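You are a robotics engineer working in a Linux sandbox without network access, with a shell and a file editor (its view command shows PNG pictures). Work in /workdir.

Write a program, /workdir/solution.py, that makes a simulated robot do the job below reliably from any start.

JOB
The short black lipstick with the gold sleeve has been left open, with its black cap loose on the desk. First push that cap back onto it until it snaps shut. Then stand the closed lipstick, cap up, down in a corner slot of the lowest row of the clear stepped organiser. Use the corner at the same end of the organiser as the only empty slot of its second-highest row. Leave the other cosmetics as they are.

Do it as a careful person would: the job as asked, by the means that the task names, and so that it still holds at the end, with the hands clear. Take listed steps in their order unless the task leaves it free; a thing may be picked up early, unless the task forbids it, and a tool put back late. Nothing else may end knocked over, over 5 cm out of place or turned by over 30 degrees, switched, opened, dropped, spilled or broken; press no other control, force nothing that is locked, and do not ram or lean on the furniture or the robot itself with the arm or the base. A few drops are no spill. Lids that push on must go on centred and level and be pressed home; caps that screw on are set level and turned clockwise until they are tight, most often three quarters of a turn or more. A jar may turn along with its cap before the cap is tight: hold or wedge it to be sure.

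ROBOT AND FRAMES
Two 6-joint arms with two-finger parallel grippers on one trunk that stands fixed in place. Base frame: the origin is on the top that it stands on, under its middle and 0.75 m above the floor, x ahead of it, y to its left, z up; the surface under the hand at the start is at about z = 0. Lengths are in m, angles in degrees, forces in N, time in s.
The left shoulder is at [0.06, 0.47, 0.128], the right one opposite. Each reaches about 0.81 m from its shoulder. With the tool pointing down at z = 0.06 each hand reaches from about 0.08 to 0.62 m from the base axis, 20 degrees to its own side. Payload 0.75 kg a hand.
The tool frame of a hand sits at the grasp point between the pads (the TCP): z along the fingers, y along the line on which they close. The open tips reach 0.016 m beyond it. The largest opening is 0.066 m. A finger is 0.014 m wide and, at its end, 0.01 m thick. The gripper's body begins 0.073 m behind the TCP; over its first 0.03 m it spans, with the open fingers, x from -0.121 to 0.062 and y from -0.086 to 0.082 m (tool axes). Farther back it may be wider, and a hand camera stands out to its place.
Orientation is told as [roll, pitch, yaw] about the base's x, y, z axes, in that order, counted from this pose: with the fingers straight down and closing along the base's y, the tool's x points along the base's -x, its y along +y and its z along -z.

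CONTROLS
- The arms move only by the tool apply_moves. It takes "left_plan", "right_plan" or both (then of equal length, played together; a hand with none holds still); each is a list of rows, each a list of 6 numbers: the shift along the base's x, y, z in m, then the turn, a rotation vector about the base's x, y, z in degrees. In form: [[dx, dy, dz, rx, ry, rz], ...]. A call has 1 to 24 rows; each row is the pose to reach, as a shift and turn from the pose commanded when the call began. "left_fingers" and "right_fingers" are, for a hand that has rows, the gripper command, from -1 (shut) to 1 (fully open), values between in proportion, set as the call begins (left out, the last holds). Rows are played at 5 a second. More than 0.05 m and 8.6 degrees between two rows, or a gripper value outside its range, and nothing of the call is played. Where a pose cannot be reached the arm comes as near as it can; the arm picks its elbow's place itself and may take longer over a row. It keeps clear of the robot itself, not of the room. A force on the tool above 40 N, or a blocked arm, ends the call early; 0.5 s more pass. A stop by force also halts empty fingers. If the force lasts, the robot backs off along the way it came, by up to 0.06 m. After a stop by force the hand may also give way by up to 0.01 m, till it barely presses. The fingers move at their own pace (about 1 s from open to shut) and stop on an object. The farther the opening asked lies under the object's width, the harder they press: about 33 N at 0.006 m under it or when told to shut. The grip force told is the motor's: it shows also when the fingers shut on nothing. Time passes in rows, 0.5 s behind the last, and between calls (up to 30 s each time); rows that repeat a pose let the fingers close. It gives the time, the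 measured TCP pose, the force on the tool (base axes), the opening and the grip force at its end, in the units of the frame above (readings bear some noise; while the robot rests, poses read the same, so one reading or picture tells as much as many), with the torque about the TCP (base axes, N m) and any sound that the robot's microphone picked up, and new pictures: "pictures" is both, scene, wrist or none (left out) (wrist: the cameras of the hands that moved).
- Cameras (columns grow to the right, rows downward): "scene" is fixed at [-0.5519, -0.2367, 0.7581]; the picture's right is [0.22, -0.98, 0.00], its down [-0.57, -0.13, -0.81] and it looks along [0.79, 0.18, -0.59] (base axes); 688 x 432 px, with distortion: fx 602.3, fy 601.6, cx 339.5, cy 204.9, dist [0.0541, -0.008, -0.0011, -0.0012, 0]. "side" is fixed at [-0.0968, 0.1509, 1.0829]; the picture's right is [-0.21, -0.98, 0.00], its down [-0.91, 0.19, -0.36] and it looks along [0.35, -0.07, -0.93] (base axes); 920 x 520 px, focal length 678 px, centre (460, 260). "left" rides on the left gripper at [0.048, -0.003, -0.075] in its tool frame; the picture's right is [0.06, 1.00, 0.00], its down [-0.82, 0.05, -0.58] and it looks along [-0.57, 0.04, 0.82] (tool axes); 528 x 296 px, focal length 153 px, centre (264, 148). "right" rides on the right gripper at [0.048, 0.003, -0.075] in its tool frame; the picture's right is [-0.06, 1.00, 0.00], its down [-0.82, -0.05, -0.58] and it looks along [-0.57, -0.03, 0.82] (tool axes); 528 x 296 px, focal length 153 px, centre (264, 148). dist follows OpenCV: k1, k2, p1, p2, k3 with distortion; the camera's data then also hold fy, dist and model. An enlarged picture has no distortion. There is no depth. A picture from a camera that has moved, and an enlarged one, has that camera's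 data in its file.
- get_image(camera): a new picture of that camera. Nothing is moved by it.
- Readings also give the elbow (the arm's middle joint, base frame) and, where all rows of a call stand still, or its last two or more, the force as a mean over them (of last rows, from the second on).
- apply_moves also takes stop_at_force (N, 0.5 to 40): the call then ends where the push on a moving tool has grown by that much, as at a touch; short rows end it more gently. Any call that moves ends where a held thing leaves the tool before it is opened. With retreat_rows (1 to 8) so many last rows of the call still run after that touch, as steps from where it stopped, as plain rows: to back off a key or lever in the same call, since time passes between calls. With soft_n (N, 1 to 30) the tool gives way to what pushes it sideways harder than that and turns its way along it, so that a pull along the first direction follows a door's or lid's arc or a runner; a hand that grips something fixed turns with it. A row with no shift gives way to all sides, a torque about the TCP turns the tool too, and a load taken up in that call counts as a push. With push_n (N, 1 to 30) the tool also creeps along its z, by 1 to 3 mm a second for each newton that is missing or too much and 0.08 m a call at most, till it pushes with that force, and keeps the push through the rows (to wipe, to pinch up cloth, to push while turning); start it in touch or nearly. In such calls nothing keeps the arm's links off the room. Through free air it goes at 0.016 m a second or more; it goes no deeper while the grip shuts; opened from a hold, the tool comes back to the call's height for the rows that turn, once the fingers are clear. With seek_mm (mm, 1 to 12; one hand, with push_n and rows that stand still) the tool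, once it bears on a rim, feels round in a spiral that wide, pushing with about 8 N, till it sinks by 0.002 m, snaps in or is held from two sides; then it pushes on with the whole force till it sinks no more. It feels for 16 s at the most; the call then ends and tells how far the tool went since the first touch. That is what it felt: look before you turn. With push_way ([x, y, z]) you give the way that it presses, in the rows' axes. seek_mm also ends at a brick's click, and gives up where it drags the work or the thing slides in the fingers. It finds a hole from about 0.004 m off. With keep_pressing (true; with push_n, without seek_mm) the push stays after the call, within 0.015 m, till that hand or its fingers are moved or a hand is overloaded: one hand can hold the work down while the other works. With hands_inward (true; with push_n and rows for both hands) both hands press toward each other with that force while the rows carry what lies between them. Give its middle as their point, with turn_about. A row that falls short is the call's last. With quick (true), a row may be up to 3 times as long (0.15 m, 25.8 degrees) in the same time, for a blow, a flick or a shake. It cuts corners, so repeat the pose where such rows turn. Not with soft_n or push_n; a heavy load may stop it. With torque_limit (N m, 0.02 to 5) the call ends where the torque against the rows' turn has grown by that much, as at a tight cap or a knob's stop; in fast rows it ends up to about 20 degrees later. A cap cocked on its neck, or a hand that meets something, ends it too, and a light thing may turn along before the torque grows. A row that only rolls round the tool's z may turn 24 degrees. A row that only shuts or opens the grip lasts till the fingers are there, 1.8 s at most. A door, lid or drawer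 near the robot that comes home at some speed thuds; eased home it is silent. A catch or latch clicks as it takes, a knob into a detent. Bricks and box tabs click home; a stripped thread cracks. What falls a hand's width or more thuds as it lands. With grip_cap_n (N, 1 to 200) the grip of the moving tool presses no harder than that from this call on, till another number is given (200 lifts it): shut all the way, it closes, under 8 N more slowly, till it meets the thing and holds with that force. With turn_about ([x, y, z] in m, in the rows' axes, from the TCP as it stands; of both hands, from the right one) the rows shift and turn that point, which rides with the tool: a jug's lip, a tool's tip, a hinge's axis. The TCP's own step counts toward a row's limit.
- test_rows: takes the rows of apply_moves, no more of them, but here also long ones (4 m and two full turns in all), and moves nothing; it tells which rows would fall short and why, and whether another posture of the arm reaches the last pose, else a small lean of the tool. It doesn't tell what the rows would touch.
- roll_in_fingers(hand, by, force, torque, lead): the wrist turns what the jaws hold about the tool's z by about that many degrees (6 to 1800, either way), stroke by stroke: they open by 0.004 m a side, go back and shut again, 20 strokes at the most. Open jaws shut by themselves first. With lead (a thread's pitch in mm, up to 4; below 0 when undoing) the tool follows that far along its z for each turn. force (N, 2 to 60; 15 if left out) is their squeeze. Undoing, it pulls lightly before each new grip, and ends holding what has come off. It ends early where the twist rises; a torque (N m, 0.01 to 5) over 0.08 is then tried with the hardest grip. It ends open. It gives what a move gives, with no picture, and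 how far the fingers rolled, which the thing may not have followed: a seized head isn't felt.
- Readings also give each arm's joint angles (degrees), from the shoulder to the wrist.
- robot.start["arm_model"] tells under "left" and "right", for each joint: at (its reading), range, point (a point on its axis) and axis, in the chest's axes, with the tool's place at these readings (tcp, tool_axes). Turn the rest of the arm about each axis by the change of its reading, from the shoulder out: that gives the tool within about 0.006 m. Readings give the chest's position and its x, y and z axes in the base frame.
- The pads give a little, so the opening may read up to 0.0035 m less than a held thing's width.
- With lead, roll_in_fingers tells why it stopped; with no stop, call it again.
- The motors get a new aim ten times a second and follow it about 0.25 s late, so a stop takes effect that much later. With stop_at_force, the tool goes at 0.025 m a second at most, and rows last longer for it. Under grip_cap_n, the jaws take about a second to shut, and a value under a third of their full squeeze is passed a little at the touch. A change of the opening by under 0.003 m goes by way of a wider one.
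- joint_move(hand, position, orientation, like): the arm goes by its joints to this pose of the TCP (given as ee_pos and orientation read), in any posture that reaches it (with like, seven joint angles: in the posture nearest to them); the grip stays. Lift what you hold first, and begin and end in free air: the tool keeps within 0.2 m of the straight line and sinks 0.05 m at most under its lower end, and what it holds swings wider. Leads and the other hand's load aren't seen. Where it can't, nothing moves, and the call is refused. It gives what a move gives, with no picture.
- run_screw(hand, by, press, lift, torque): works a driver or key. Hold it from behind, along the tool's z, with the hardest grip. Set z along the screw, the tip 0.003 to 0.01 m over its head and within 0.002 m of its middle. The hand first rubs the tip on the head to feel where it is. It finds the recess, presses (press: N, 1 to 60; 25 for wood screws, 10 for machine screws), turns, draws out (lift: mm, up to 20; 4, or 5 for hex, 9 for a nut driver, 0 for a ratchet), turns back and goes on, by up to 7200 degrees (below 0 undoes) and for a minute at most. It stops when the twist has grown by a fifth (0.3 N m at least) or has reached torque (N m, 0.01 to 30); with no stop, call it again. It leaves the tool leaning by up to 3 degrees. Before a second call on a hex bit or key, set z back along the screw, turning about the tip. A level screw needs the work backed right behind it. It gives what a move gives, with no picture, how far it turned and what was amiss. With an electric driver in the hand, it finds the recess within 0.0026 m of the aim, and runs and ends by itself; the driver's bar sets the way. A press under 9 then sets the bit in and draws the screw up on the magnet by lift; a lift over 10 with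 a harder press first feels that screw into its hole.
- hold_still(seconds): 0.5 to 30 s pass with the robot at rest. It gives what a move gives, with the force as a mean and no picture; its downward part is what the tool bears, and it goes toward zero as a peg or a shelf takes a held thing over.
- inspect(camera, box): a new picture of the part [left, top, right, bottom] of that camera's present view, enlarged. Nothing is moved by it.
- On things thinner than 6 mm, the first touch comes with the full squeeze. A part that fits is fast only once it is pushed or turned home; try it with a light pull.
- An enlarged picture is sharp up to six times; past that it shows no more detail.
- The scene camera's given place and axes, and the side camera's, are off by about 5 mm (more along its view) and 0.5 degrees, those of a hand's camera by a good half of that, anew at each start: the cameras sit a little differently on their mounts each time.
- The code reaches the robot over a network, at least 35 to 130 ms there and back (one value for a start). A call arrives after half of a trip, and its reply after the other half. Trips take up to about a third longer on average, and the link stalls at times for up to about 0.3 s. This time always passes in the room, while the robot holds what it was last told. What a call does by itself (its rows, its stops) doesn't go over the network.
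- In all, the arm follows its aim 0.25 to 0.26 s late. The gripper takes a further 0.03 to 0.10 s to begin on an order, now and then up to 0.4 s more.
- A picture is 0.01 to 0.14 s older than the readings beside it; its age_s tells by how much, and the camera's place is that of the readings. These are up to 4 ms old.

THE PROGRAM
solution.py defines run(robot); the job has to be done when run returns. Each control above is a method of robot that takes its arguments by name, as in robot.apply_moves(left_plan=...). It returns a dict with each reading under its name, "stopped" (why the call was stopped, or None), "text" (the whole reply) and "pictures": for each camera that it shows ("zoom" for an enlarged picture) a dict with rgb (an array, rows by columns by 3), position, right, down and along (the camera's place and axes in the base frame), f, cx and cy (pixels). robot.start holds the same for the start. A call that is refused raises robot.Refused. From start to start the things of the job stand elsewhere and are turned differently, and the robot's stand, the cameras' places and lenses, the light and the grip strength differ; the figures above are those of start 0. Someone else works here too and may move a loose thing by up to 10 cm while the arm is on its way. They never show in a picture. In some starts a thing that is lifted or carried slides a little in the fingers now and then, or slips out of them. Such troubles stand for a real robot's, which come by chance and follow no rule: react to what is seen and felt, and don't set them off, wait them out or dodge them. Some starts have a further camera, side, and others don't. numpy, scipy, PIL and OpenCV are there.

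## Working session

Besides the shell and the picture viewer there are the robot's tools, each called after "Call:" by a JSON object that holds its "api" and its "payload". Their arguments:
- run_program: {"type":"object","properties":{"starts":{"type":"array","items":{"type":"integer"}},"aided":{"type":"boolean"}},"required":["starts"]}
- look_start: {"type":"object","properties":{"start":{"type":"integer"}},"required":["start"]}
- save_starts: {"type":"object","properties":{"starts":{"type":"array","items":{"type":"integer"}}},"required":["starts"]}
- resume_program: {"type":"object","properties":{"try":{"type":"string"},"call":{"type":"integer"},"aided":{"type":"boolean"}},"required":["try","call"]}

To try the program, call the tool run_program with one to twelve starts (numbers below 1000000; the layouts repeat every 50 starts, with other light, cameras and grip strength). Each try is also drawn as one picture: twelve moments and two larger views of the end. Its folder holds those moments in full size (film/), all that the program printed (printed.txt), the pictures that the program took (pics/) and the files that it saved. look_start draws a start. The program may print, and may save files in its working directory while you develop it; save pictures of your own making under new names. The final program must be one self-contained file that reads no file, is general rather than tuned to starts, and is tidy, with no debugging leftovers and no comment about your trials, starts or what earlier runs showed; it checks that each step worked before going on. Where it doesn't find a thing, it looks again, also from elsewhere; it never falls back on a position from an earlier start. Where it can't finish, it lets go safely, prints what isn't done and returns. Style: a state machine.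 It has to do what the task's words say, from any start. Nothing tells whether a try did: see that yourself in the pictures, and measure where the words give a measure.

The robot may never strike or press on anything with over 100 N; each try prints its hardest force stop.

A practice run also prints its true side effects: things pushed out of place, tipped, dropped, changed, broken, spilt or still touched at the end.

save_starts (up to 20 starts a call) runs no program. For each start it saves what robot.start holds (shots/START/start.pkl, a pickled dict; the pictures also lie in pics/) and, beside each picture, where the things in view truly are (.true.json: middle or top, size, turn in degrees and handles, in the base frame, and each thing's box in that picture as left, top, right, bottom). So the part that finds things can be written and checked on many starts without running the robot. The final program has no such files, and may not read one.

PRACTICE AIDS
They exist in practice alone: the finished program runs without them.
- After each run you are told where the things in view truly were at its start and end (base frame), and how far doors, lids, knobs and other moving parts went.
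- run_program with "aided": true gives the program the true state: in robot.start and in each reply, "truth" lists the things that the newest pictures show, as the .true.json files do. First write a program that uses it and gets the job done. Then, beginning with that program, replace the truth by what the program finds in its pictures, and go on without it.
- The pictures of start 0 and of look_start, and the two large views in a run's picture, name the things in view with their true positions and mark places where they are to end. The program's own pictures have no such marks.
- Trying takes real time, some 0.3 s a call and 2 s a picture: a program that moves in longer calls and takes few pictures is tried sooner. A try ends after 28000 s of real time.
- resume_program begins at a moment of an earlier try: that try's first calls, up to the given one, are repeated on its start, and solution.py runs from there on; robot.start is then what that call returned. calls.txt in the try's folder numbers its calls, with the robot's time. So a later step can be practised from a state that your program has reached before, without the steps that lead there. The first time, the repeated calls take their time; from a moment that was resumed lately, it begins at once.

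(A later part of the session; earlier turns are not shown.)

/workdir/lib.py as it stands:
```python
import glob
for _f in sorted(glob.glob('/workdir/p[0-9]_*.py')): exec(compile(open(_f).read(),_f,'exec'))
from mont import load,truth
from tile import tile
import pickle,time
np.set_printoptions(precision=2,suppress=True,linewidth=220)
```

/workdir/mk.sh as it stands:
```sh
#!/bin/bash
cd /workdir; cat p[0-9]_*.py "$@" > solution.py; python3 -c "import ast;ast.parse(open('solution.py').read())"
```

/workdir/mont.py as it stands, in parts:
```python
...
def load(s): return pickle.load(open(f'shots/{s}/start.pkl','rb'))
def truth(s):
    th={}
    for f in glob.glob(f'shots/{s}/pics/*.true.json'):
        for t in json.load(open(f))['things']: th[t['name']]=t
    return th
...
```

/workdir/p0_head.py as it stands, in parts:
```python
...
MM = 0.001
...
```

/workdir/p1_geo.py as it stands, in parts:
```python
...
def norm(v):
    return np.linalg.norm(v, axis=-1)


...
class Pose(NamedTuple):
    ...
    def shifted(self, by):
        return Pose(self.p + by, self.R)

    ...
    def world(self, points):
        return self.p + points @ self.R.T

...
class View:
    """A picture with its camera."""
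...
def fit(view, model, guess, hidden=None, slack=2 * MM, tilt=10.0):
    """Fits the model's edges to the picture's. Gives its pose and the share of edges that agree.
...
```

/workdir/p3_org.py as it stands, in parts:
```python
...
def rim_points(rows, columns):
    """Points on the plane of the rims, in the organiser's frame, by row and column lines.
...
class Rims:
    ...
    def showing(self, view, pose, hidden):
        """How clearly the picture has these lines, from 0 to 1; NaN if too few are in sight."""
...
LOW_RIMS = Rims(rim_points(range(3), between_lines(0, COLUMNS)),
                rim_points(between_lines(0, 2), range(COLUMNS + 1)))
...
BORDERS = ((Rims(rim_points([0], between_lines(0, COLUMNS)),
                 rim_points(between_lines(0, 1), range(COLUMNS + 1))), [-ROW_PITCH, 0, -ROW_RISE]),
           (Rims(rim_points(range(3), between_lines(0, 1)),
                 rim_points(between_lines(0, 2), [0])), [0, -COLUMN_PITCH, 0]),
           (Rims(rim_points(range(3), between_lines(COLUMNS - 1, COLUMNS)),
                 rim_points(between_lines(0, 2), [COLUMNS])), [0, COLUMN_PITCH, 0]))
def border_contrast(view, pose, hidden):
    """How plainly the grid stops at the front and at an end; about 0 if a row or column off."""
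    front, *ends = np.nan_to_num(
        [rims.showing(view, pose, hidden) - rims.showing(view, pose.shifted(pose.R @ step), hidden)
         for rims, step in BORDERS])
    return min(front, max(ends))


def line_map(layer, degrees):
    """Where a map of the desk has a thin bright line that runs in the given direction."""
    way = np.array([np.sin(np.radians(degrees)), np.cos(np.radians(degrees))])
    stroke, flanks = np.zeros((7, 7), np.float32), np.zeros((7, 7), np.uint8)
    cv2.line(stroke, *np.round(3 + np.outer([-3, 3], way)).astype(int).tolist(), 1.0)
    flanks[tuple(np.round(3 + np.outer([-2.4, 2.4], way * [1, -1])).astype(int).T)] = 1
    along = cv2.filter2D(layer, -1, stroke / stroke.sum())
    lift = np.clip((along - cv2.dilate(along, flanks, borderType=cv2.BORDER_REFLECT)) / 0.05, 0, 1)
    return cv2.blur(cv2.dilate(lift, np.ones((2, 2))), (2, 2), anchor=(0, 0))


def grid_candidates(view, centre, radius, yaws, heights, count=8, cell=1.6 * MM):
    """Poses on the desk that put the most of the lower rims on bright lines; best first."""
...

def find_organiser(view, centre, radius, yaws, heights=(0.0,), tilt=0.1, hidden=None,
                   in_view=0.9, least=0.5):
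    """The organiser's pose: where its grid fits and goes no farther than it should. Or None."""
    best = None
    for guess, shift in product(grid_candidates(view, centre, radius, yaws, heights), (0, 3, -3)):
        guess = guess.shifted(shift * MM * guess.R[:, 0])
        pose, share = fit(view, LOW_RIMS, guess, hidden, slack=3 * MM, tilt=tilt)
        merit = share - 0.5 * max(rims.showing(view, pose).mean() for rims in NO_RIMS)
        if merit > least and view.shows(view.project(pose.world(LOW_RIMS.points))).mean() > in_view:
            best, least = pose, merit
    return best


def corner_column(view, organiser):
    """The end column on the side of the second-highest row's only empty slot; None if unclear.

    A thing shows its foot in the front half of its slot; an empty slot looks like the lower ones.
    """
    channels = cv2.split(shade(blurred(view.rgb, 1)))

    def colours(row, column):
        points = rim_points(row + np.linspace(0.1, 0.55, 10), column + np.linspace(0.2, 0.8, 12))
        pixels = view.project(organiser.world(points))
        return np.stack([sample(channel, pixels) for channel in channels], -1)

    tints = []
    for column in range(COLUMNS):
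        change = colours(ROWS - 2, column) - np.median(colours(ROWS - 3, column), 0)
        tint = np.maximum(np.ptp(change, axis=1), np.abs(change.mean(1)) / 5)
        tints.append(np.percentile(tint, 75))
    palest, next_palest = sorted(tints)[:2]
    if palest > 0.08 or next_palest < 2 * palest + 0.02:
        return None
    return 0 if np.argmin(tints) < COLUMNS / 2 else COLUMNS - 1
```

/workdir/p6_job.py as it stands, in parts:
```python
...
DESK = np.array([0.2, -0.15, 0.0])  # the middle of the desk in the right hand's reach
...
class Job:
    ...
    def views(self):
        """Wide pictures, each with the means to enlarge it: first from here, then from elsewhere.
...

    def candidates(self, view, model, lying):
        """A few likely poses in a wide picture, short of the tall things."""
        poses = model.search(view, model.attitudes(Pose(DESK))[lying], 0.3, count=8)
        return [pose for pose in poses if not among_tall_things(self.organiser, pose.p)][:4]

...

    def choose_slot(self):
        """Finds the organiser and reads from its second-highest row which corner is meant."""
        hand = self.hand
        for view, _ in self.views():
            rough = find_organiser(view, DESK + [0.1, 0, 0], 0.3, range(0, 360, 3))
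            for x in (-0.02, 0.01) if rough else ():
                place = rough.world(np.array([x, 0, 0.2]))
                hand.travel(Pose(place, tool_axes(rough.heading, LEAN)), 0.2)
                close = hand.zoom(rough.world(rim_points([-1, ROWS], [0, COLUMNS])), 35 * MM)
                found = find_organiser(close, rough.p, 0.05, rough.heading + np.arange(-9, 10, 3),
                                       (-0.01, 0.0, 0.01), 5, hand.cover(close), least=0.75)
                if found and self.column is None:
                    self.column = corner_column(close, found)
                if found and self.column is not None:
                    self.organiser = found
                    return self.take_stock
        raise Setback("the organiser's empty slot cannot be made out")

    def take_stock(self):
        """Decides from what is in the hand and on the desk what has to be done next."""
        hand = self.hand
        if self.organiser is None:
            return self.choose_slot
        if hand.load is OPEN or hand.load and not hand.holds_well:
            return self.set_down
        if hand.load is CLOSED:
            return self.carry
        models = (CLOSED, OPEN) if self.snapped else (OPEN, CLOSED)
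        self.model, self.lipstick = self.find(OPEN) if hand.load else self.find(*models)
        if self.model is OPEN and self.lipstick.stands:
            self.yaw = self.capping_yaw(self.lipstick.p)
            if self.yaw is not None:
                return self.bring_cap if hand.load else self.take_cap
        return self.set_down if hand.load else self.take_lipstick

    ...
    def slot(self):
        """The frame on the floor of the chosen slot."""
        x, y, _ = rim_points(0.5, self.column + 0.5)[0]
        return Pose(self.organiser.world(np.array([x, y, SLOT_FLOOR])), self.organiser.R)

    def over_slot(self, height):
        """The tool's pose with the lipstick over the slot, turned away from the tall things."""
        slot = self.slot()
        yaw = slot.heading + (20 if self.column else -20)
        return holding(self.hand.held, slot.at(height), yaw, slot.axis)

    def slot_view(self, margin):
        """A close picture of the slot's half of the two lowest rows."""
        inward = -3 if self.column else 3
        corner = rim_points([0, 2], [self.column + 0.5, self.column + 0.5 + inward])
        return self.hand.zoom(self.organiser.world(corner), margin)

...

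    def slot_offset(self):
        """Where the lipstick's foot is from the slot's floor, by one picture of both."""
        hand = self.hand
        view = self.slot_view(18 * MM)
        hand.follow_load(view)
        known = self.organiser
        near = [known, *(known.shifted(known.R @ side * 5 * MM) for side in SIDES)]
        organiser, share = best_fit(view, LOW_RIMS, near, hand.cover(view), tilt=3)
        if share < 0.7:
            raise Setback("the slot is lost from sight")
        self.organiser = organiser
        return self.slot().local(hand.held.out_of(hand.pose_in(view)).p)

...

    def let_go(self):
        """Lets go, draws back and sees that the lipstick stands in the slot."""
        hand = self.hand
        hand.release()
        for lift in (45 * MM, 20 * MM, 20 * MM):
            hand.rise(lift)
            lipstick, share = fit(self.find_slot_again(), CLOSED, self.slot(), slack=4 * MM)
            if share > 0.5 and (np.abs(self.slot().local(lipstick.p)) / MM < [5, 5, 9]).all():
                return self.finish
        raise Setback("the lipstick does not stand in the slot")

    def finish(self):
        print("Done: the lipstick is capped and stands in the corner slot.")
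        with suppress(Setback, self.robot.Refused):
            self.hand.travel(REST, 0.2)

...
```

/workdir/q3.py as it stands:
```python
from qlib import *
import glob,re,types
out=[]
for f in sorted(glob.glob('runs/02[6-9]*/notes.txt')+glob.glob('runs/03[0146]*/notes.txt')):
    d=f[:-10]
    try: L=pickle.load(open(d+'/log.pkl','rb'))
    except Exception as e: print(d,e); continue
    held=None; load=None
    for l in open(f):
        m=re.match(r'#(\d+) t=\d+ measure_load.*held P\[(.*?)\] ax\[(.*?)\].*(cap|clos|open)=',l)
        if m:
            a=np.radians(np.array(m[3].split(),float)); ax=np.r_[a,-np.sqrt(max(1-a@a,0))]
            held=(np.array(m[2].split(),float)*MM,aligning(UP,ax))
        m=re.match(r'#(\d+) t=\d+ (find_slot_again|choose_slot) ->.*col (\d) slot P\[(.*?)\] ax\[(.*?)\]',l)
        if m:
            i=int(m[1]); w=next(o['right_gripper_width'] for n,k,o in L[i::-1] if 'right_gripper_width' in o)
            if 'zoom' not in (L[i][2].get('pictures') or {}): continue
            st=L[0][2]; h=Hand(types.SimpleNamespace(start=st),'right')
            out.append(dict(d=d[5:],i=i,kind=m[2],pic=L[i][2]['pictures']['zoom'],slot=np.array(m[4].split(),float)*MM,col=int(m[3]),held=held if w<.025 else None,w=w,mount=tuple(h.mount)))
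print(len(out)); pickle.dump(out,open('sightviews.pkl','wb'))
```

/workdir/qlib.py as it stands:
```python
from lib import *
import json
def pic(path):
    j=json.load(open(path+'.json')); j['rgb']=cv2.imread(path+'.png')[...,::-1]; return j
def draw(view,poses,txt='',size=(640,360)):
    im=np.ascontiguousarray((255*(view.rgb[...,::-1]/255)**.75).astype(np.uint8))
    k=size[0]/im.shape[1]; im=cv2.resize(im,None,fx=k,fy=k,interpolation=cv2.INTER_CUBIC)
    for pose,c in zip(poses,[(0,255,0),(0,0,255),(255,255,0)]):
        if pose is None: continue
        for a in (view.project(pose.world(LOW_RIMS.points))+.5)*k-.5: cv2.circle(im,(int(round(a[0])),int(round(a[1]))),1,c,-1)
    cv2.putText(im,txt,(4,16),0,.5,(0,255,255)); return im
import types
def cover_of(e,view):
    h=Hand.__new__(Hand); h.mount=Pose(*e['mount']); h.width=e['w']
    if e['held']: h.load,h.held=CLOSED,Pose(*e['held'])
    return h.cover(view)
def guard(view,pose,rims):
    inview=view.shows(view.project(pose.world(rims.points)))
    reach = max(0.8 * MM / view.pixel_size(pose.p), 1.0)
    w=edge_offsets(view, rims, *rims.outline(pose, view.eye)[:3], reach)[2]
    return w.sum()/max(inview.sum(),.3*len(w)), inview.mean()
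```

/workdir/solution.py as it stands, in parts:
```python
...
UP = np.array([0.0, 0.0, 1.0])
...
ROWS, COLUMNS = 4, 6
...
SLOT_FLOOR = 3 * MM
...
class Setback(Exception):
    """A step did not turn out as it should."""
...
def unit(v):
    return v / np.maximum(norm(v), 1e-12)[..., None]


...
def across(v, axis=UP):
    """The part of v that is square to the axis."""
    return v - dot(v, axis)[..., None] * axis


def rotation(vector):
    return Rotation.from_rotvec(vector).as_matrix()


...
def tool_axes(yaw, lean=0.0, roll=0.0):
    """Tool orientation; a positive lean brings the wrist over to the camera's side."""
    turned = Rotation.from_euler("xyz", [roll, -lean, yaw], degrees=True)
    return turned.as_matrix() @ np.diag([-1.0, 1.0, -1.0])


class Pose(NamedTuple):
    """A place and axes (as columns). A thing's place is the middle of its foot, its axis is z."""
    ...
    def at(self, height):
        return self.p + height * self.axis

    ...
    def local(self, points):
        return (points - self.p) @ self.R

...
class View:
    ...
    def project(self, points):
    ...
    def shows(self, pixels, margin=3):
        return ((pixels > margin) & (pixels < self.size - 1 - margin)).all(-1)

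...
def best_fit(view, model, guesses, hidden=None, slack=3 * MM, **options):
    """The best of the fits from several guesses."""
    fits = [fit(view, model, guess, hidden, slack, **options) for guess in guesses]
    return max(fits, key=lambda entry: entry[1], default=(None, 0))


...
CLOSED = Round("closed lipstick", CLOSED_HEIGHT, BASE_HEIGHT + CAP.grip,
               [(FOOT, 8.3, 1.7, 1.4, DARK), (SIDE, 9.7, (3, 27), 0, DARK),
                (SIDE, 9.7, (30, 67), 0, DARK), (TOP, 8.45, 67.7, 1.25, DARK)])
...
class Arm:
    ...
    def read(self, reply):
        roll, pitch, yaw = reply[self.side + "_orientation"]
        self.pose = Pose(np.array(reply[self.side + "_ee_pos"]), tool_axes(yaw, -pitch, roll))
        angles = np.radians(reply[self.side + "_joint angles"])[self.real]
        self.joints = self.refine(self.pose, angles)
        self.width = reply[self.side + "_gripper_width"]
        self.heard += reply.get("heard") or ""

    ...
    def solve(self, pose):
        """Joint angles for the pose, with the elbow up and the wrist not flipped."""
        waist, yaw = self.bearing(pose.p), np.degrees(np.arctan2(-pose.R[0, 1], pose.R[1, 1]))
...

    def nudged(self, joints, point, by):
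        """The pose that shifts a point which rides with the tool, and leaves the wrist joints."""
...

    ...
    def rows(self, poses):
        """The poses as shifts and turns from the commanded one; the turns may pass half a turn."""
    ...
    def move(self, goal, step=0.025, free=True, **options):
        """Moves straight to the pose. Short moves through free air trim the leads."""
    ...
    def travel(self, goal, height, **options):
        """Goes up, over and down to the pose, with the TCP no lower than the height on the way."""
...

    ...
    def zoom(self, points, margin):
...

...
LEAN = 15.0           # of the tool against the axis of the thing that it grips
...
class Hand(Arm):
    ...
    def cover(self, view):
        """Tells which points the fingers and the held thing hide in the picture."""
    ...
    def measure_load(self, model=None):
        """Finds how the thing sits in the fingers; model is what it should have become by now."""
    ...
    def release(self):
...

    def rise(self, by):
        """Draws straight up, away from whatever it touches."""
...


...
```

View /workdir/t.png

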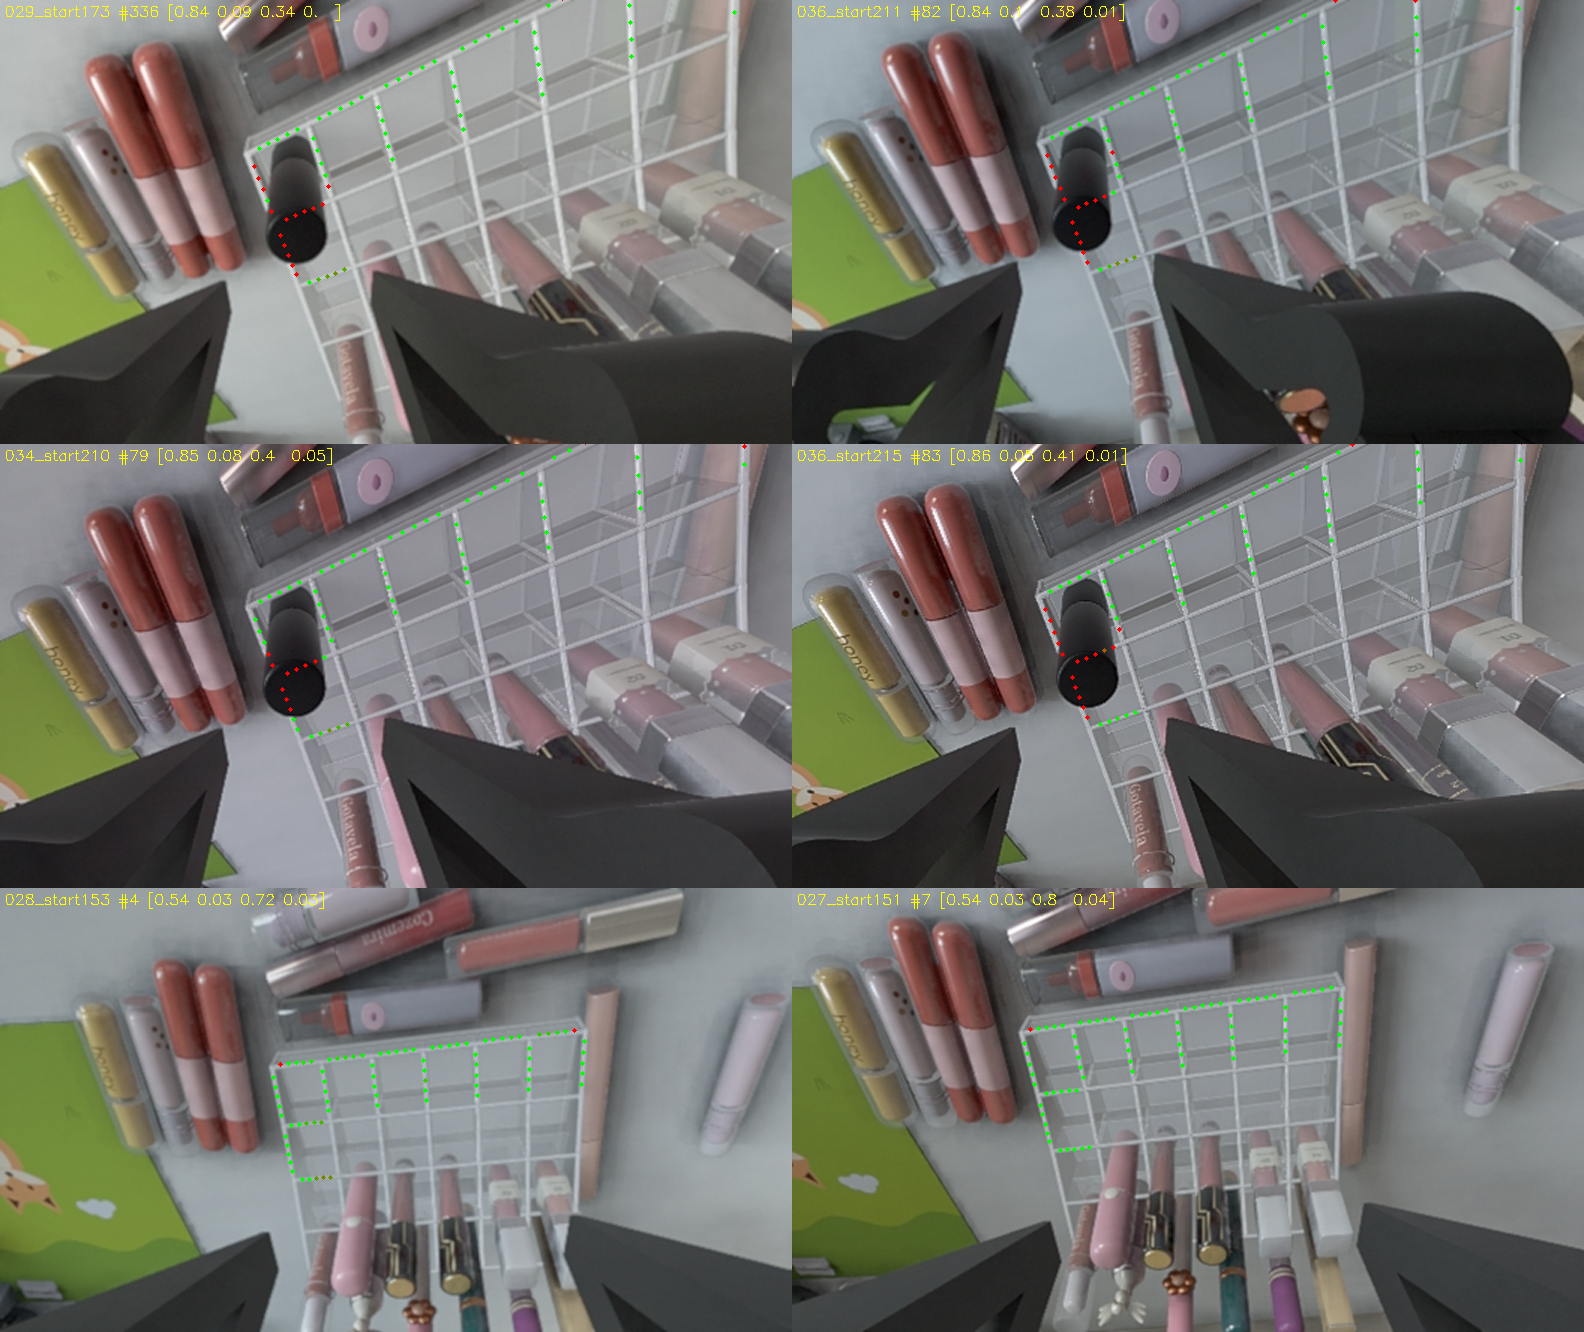

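```bash
cd /workdir && cat > q7.py <<'E'
from qlib import *
import warnings; warnings.simplefilter('ignore')
E=pickle.load(open('sightviews.pkl','rb')); R=np.load('q5.npy')
m=np.array([e['kind']!='choose_slot' and e['held'] is not None for e in E]); print(m.sum())
for k,n in enumerate(['true','back','fwd','left','right']):
    print(n.ljust(6),'min',np.nanmin(R[m,k],0),'med',np.nanmedian(R[m,k],0),'max',np.nanmax(R[m,k],0))
print('true',np.sort(R[m,0,1])[:25]); print('wrong',np.sort(R[m,1:,1].ravel())[-12:])
print('nan front',np.isnan(R[m,0,3]).sum())
ok=~np.isnan(R[:,0,3])
print('margin',np.sort((R[:,0,1]-R[:,1:,1].max(1))[m&ok])[:10])
m=np.array([e['kind']=='choose_slot' for e in E]); print('survey margin',np.sort((R[:,0,1]-R[:,1:,1].max(1))[m])[:20])
W=[]
for s in sorted(glob.glob('shots/*/start.pkl'))[:40]:
    S=pickle.load(open(s,'rb'))
    for n in ('scene','side'):
        if n not in S['pictures']: continue
        v=View(S['pictures'][n]); C=[]
        T=truth(s.split('/')[1]); slot=next((t for k,t in T.items() if 'sixth slot' in k),None)
        if slot is None: continue
        tp=np.array(slot.get('top') or slot['middle'])
        for guess, shift in product(grid_candidates(v, DESK+[.1,0,0], .3, range(0,360,3), (0.,)), (0, 3, -3)):
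            guess = guess.shifted(shift * MM * guess.R[:, 0]); p,sh=fit(v,LOW_RIMS,guess,None,slack=3*MM,tilt=.1)
            x,y,_=rim_points(.5,.5)[0]; err=norm((p.world(np.array([x,y,.003]))-tp)[:2]); C.append((err<.02 and abs(p.heading)<10,sh,border_contrast(v,p,None),err*1000))
        C=np.array(C).reshape(-1,4); g=C[C[:,0]==1]; b=C[C[:,0]==0]
        print(s[6:-10],n,'good',g[g[:,1:3].min(1).argmax()][1:] if len(g) else None,'bad',b[b[:,1:3].min(1).argmax()][1:] if len(b) else None,flush=True)
E
time python3 q7.py
```

```text
118
true   min [0.91 0.   0.79 0.   0.57 0.   0.94 0.  ] med [0.96 0.88 0.96 0.06 0.93 0.01 1.   0.  ] max [1.   1.   1.   0.19 1.   0.12 1.   0.  ]
back   min [ 0.78 -0.11  0.87  0.8   0.82  0.    0.    0.  ] med [0.85 0.   1.   0.98 1.   0.03 0.77 0.  ] max [0.9  0.2  1.   1.   1.   0.22 0.86 0.15]
fwd    min [0.46 0.   0.   0.09 0.47 0.   0.92  nan] med [0.8  0.   0.05 0.09 0.63 0.01 0.92  nan] max [0.9  0.14 0.34 0.09 0.92 0.09 0.92  nan]
left   min [0.84 0.   0.86 0.   0.68 0.55 0.    nan] med [0.93 0.01 1.   0.07 0.99 0.76 0.    nan] max [1.   0.38 1.   0.14 1.   1.   0.    nan]
right  min [ 0.74 -0.06  0.47  0.    0.    0.    0.87  0.92] med [0.83 0.   0.77 0.04 0.01 0.02 1.   1.  ] max [0.86 0.12 0.83 0.38 0.12 0.29 1.   1.  ]
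true [0.   0.   0.   0.   0.   0.   0.   0.54 0.59 0.6  0.6  0.6  0.61 0.61 0.63 0.64 0.64 0.64 0.65 0.65 0.65 0.65 0.65 0.66 0.67]
wrong [0.33 0.33 0.34 0.34 0.35 0.36 0.36 0.36 0.36 0.37 0.37 0.38]
nan front 7
margin [0.17 0.24 0.26 0.27 0.27 0.31 0.32 0.33 0.33 0.34]
survey margin [0.03 0.12 0.17 0.18 0.28 0.3  0.31 0.32 0.32 0.32 0.36 0.4  0.47 0.48 0.49 0.49 0.49 0.49 0.51 0.54]
0 scene good [ 0.92  0.34 13.93] bad [  0.65   0.25 129.19]
0 side good [1.   0.87 3.73] bad [  0.61   0.36 140.22]
1 scene good [ 0.96  0.59 14.4 ] bad [  0.61   0.2  146.88]
1 side good [0.94 0.72 4.95] bad [  0.66   0.27 133.58]
10 scene good [0.88 0.19 6.64] bad [ 0.79  0.26 32.93]
10 side good [1.   0.83 3.43] bad [  0.65   0.2  136.24]
11 scene good [0.94 0.56 2.85] bad [ 0.94  0.24 36.72]
11 side good [0.99 0.81 5.43] bad [ 0.71  0.08 49.51]
12 scene good [ 0.97  0.33 10.33] bad [ 0.74  0.22 41.44]
12 side good [1.   0.91 7.34] bad [ 0.72  0.12 52.2 ]
13 scene good [0.84 0.36 6.75] bad [ 0.93  0.27 30.04]
13 side good [0.81 0.71 7.75] bad [ 0.61  0.36 74.68]
14 scene good [0.99 0.83 6.9 ] bad [ 0.86  0.31 34.62]
14 side good [1.   0.87 6.71] bad [  0.68   0.28 130.21]
15 scene good [0.69 0.05 0.74] bad [  0.54   0.31 202.7 ]
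15 side good [0.97 0.86 3.02] bad [ 0.59  0.37 34.57]
16 scene good [ 0.91  0.35 10.05] bad [ 0.67  0.2  39.73]
16 side good [0.93 0.77 6.8 ] bad [  0.64   0.45 146.65]
17 scene good [ 0.82  0.37 12.65] bad [ 0.9   0.27 22.88]
17 side good [0.89 0.81 3.59] bad [ 0.82  0.36 23.95]
18 scene good [0.85 0.37 9.51] bad [ 0.88  0.17 20.43]
18 side good [0.88 0.79 9.27] bad [  0.58   0.35 139.64]
19 scene good [0.89 0.55 8.02] bad [ 0.91  0.21 38.86]
19 side good [0.89 0.8  3.98] bad [ 0.76  0.32 49.01]
2 scene good [0.82 0.4  5.94] bad [ 0.57  0.28 27.89]
2 side good [0.74 0.43 4.47] bad [ 0.59  0.35 26.7 ]
20 scene good [ 0.88  0.32 13.97] bad [ 0.9   0.25 31.5 ]
20 side good [1.   0.88 4.87] bad [ 0.85  0.03 26.28]
21 scene good [ 0.91  0.48 12.42] bad [ 0.85  0.42 26.54]
21 side good [1.   0.74 5.98] bad [  0.68   0.24 137.3 ]
22 scene good [0.94 0.4  5.57] bad [ 0.89  0.02 27.64]
22 side good [1.   0.95 2.93] bad [ 0.66  0.29 41.95]
23 scene good [ 0.89  0.32 19.19] bad [ 0.59  0.35 24.1 ]
23 side good [0.99 0.82 4.29] bad [ 0.75  0.07 53.49]
24 scene good [ 0.93  0.2  10.76] bad [  0.77   0.26 126.98]
24 side good [1.   0.91 3.83] bad [ 0.7   0.43 49.84]
25 scene good [0.91 0.51 6.74] bad [ 0.86  0.5  44.68]
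25 side good [0.99 0.84 3.11] bad [  0.54   0.22 138.58]
26 scene good [0.88 0.42 5.24] bad [ 0.91  0.24 33.35]
26 side good None bad [  0.44   0.32 142.6 ]
27 scene good [ 0.86  0.4  13.8 ] bad [  0.59   0.22 130.14]
27 side good [0.91 0.89 3.59] bad [  0.6    0.53 130.17]
28 scene good [1.   0.56 9.92] bad [  0.62   0.12 121.9 ]
28 side good [1.   0.75 7.14] bad [ 0.87  0.08 30.82]
29 scene good [ 0.99  0.72 11.01] bad [  0.63   0.26 136.76]
29 side good [0.99 0.84 6.75] bad [ 0.84  0.05 32.7 ]
3 scene good [0.68 0.52 4.1 ] bad [ 0.41  0.28 35.89]
3 side good [1.   0.7  4.45] bad [  0.64   0.37 138.63]
30 scene good [ 0.68  0.08 19.17] bad [ 0.86  0.25 34.53]
30 side good [0.93 0.83 4.58] bad [  0.6    0.47 144.81]
31 scene good [ 1.    0.45 10.99] bad [  0.72   0.33 129.79]
31 side good [0.97 0.85 9.72] bad [  0.7    0.48 129.77]
32 scene good [ 0.97  0.5  11.67] bad [ 0.9   0.18 37.15]
32 side good [1.   0.86 1.99] bad [ 0.75  0.22 53.51]
33 scene good [0.99 0.62 4.66] bad [ 0.64  0.55 21.17]
33 side good [1.   0.9  5.07] bad [  0.68   0.4  131.67]
34 scene good [ 0.6   0.2  18.59] bad [ 0.93  0.41 21.09]
34 side good [0.97 0.78 8.58] bad [  0.69   0.31 128.18]
35 scene good [0.96 0.58 4.78] bad [ 0.8   0.09 23.04]
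35 side good [0.97 0.78 1.16] bad [  0.69   0.3  133.06]
36 scene good [ 0.91  0.4  12.38] bad [  0.66   0.49 144.49]
36 side good [1.   0.87 5.79] bad [  0.57   0.34 133.35]
37 scene good [ 0.57  0.39 18.96] bad [  0.7    0.22 126.18]
37 side good [0.81 0.62 7.97] bad [  0.86   0.32 148.96]
38 scene good [1.   0.62 3.93] bad [ 0.74  0.06 48.91]
38 side good [1.   0.89 3.47] bad [  0.84   0.23 137.19]
39 scene good [0.94 0.4  8.71] bad [ 0.7   0.42 20.89]
39 side good [1.   0.87 5.17] bad [  0.72   0.26 127.43]
4 scene good [ 0.88  0.39 11.09] bad [  0.72   0.18 148.55]
4 side good [0.89 0.84 3.79] bad [  0.71   0.27 134.96]
5 scene good [ 0.64  0.12 17.87] bad [ 0.63  0.26 59.06]
5 side good [0.87 0.8  2.87] bad [ 0.79  0.53 48.88]
6 scene good [ 0.82  0.19 10.67] bad [ 0.77  0.21 42.75]
6 side good [0.7  0.49 2.08] bad [  0.67   0.27 137.11]
7 scene good [ 0.96  0.44 12.72] bad [  0.77   0.4  150.85]
7 side good [ 0.97  0.9  10.61] bad [  0.67   0.35 138.64]
8 scene good [ 0.66  0.44 13.22] bad [ 0.73  0.18 30.99]
8 side good [1.   0.8  3.14] bad [  0.76   0.6  132.16]
9 scene good [ 0.93  0.29 10.8 ] bad [ 0.89  0.13 23.95]
9 side good [0.98 0.89 3.65] bad [  0.63   0.55 129.43]
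real	5m17.923s
user	4m38.485s
sys	0m41.352s
```

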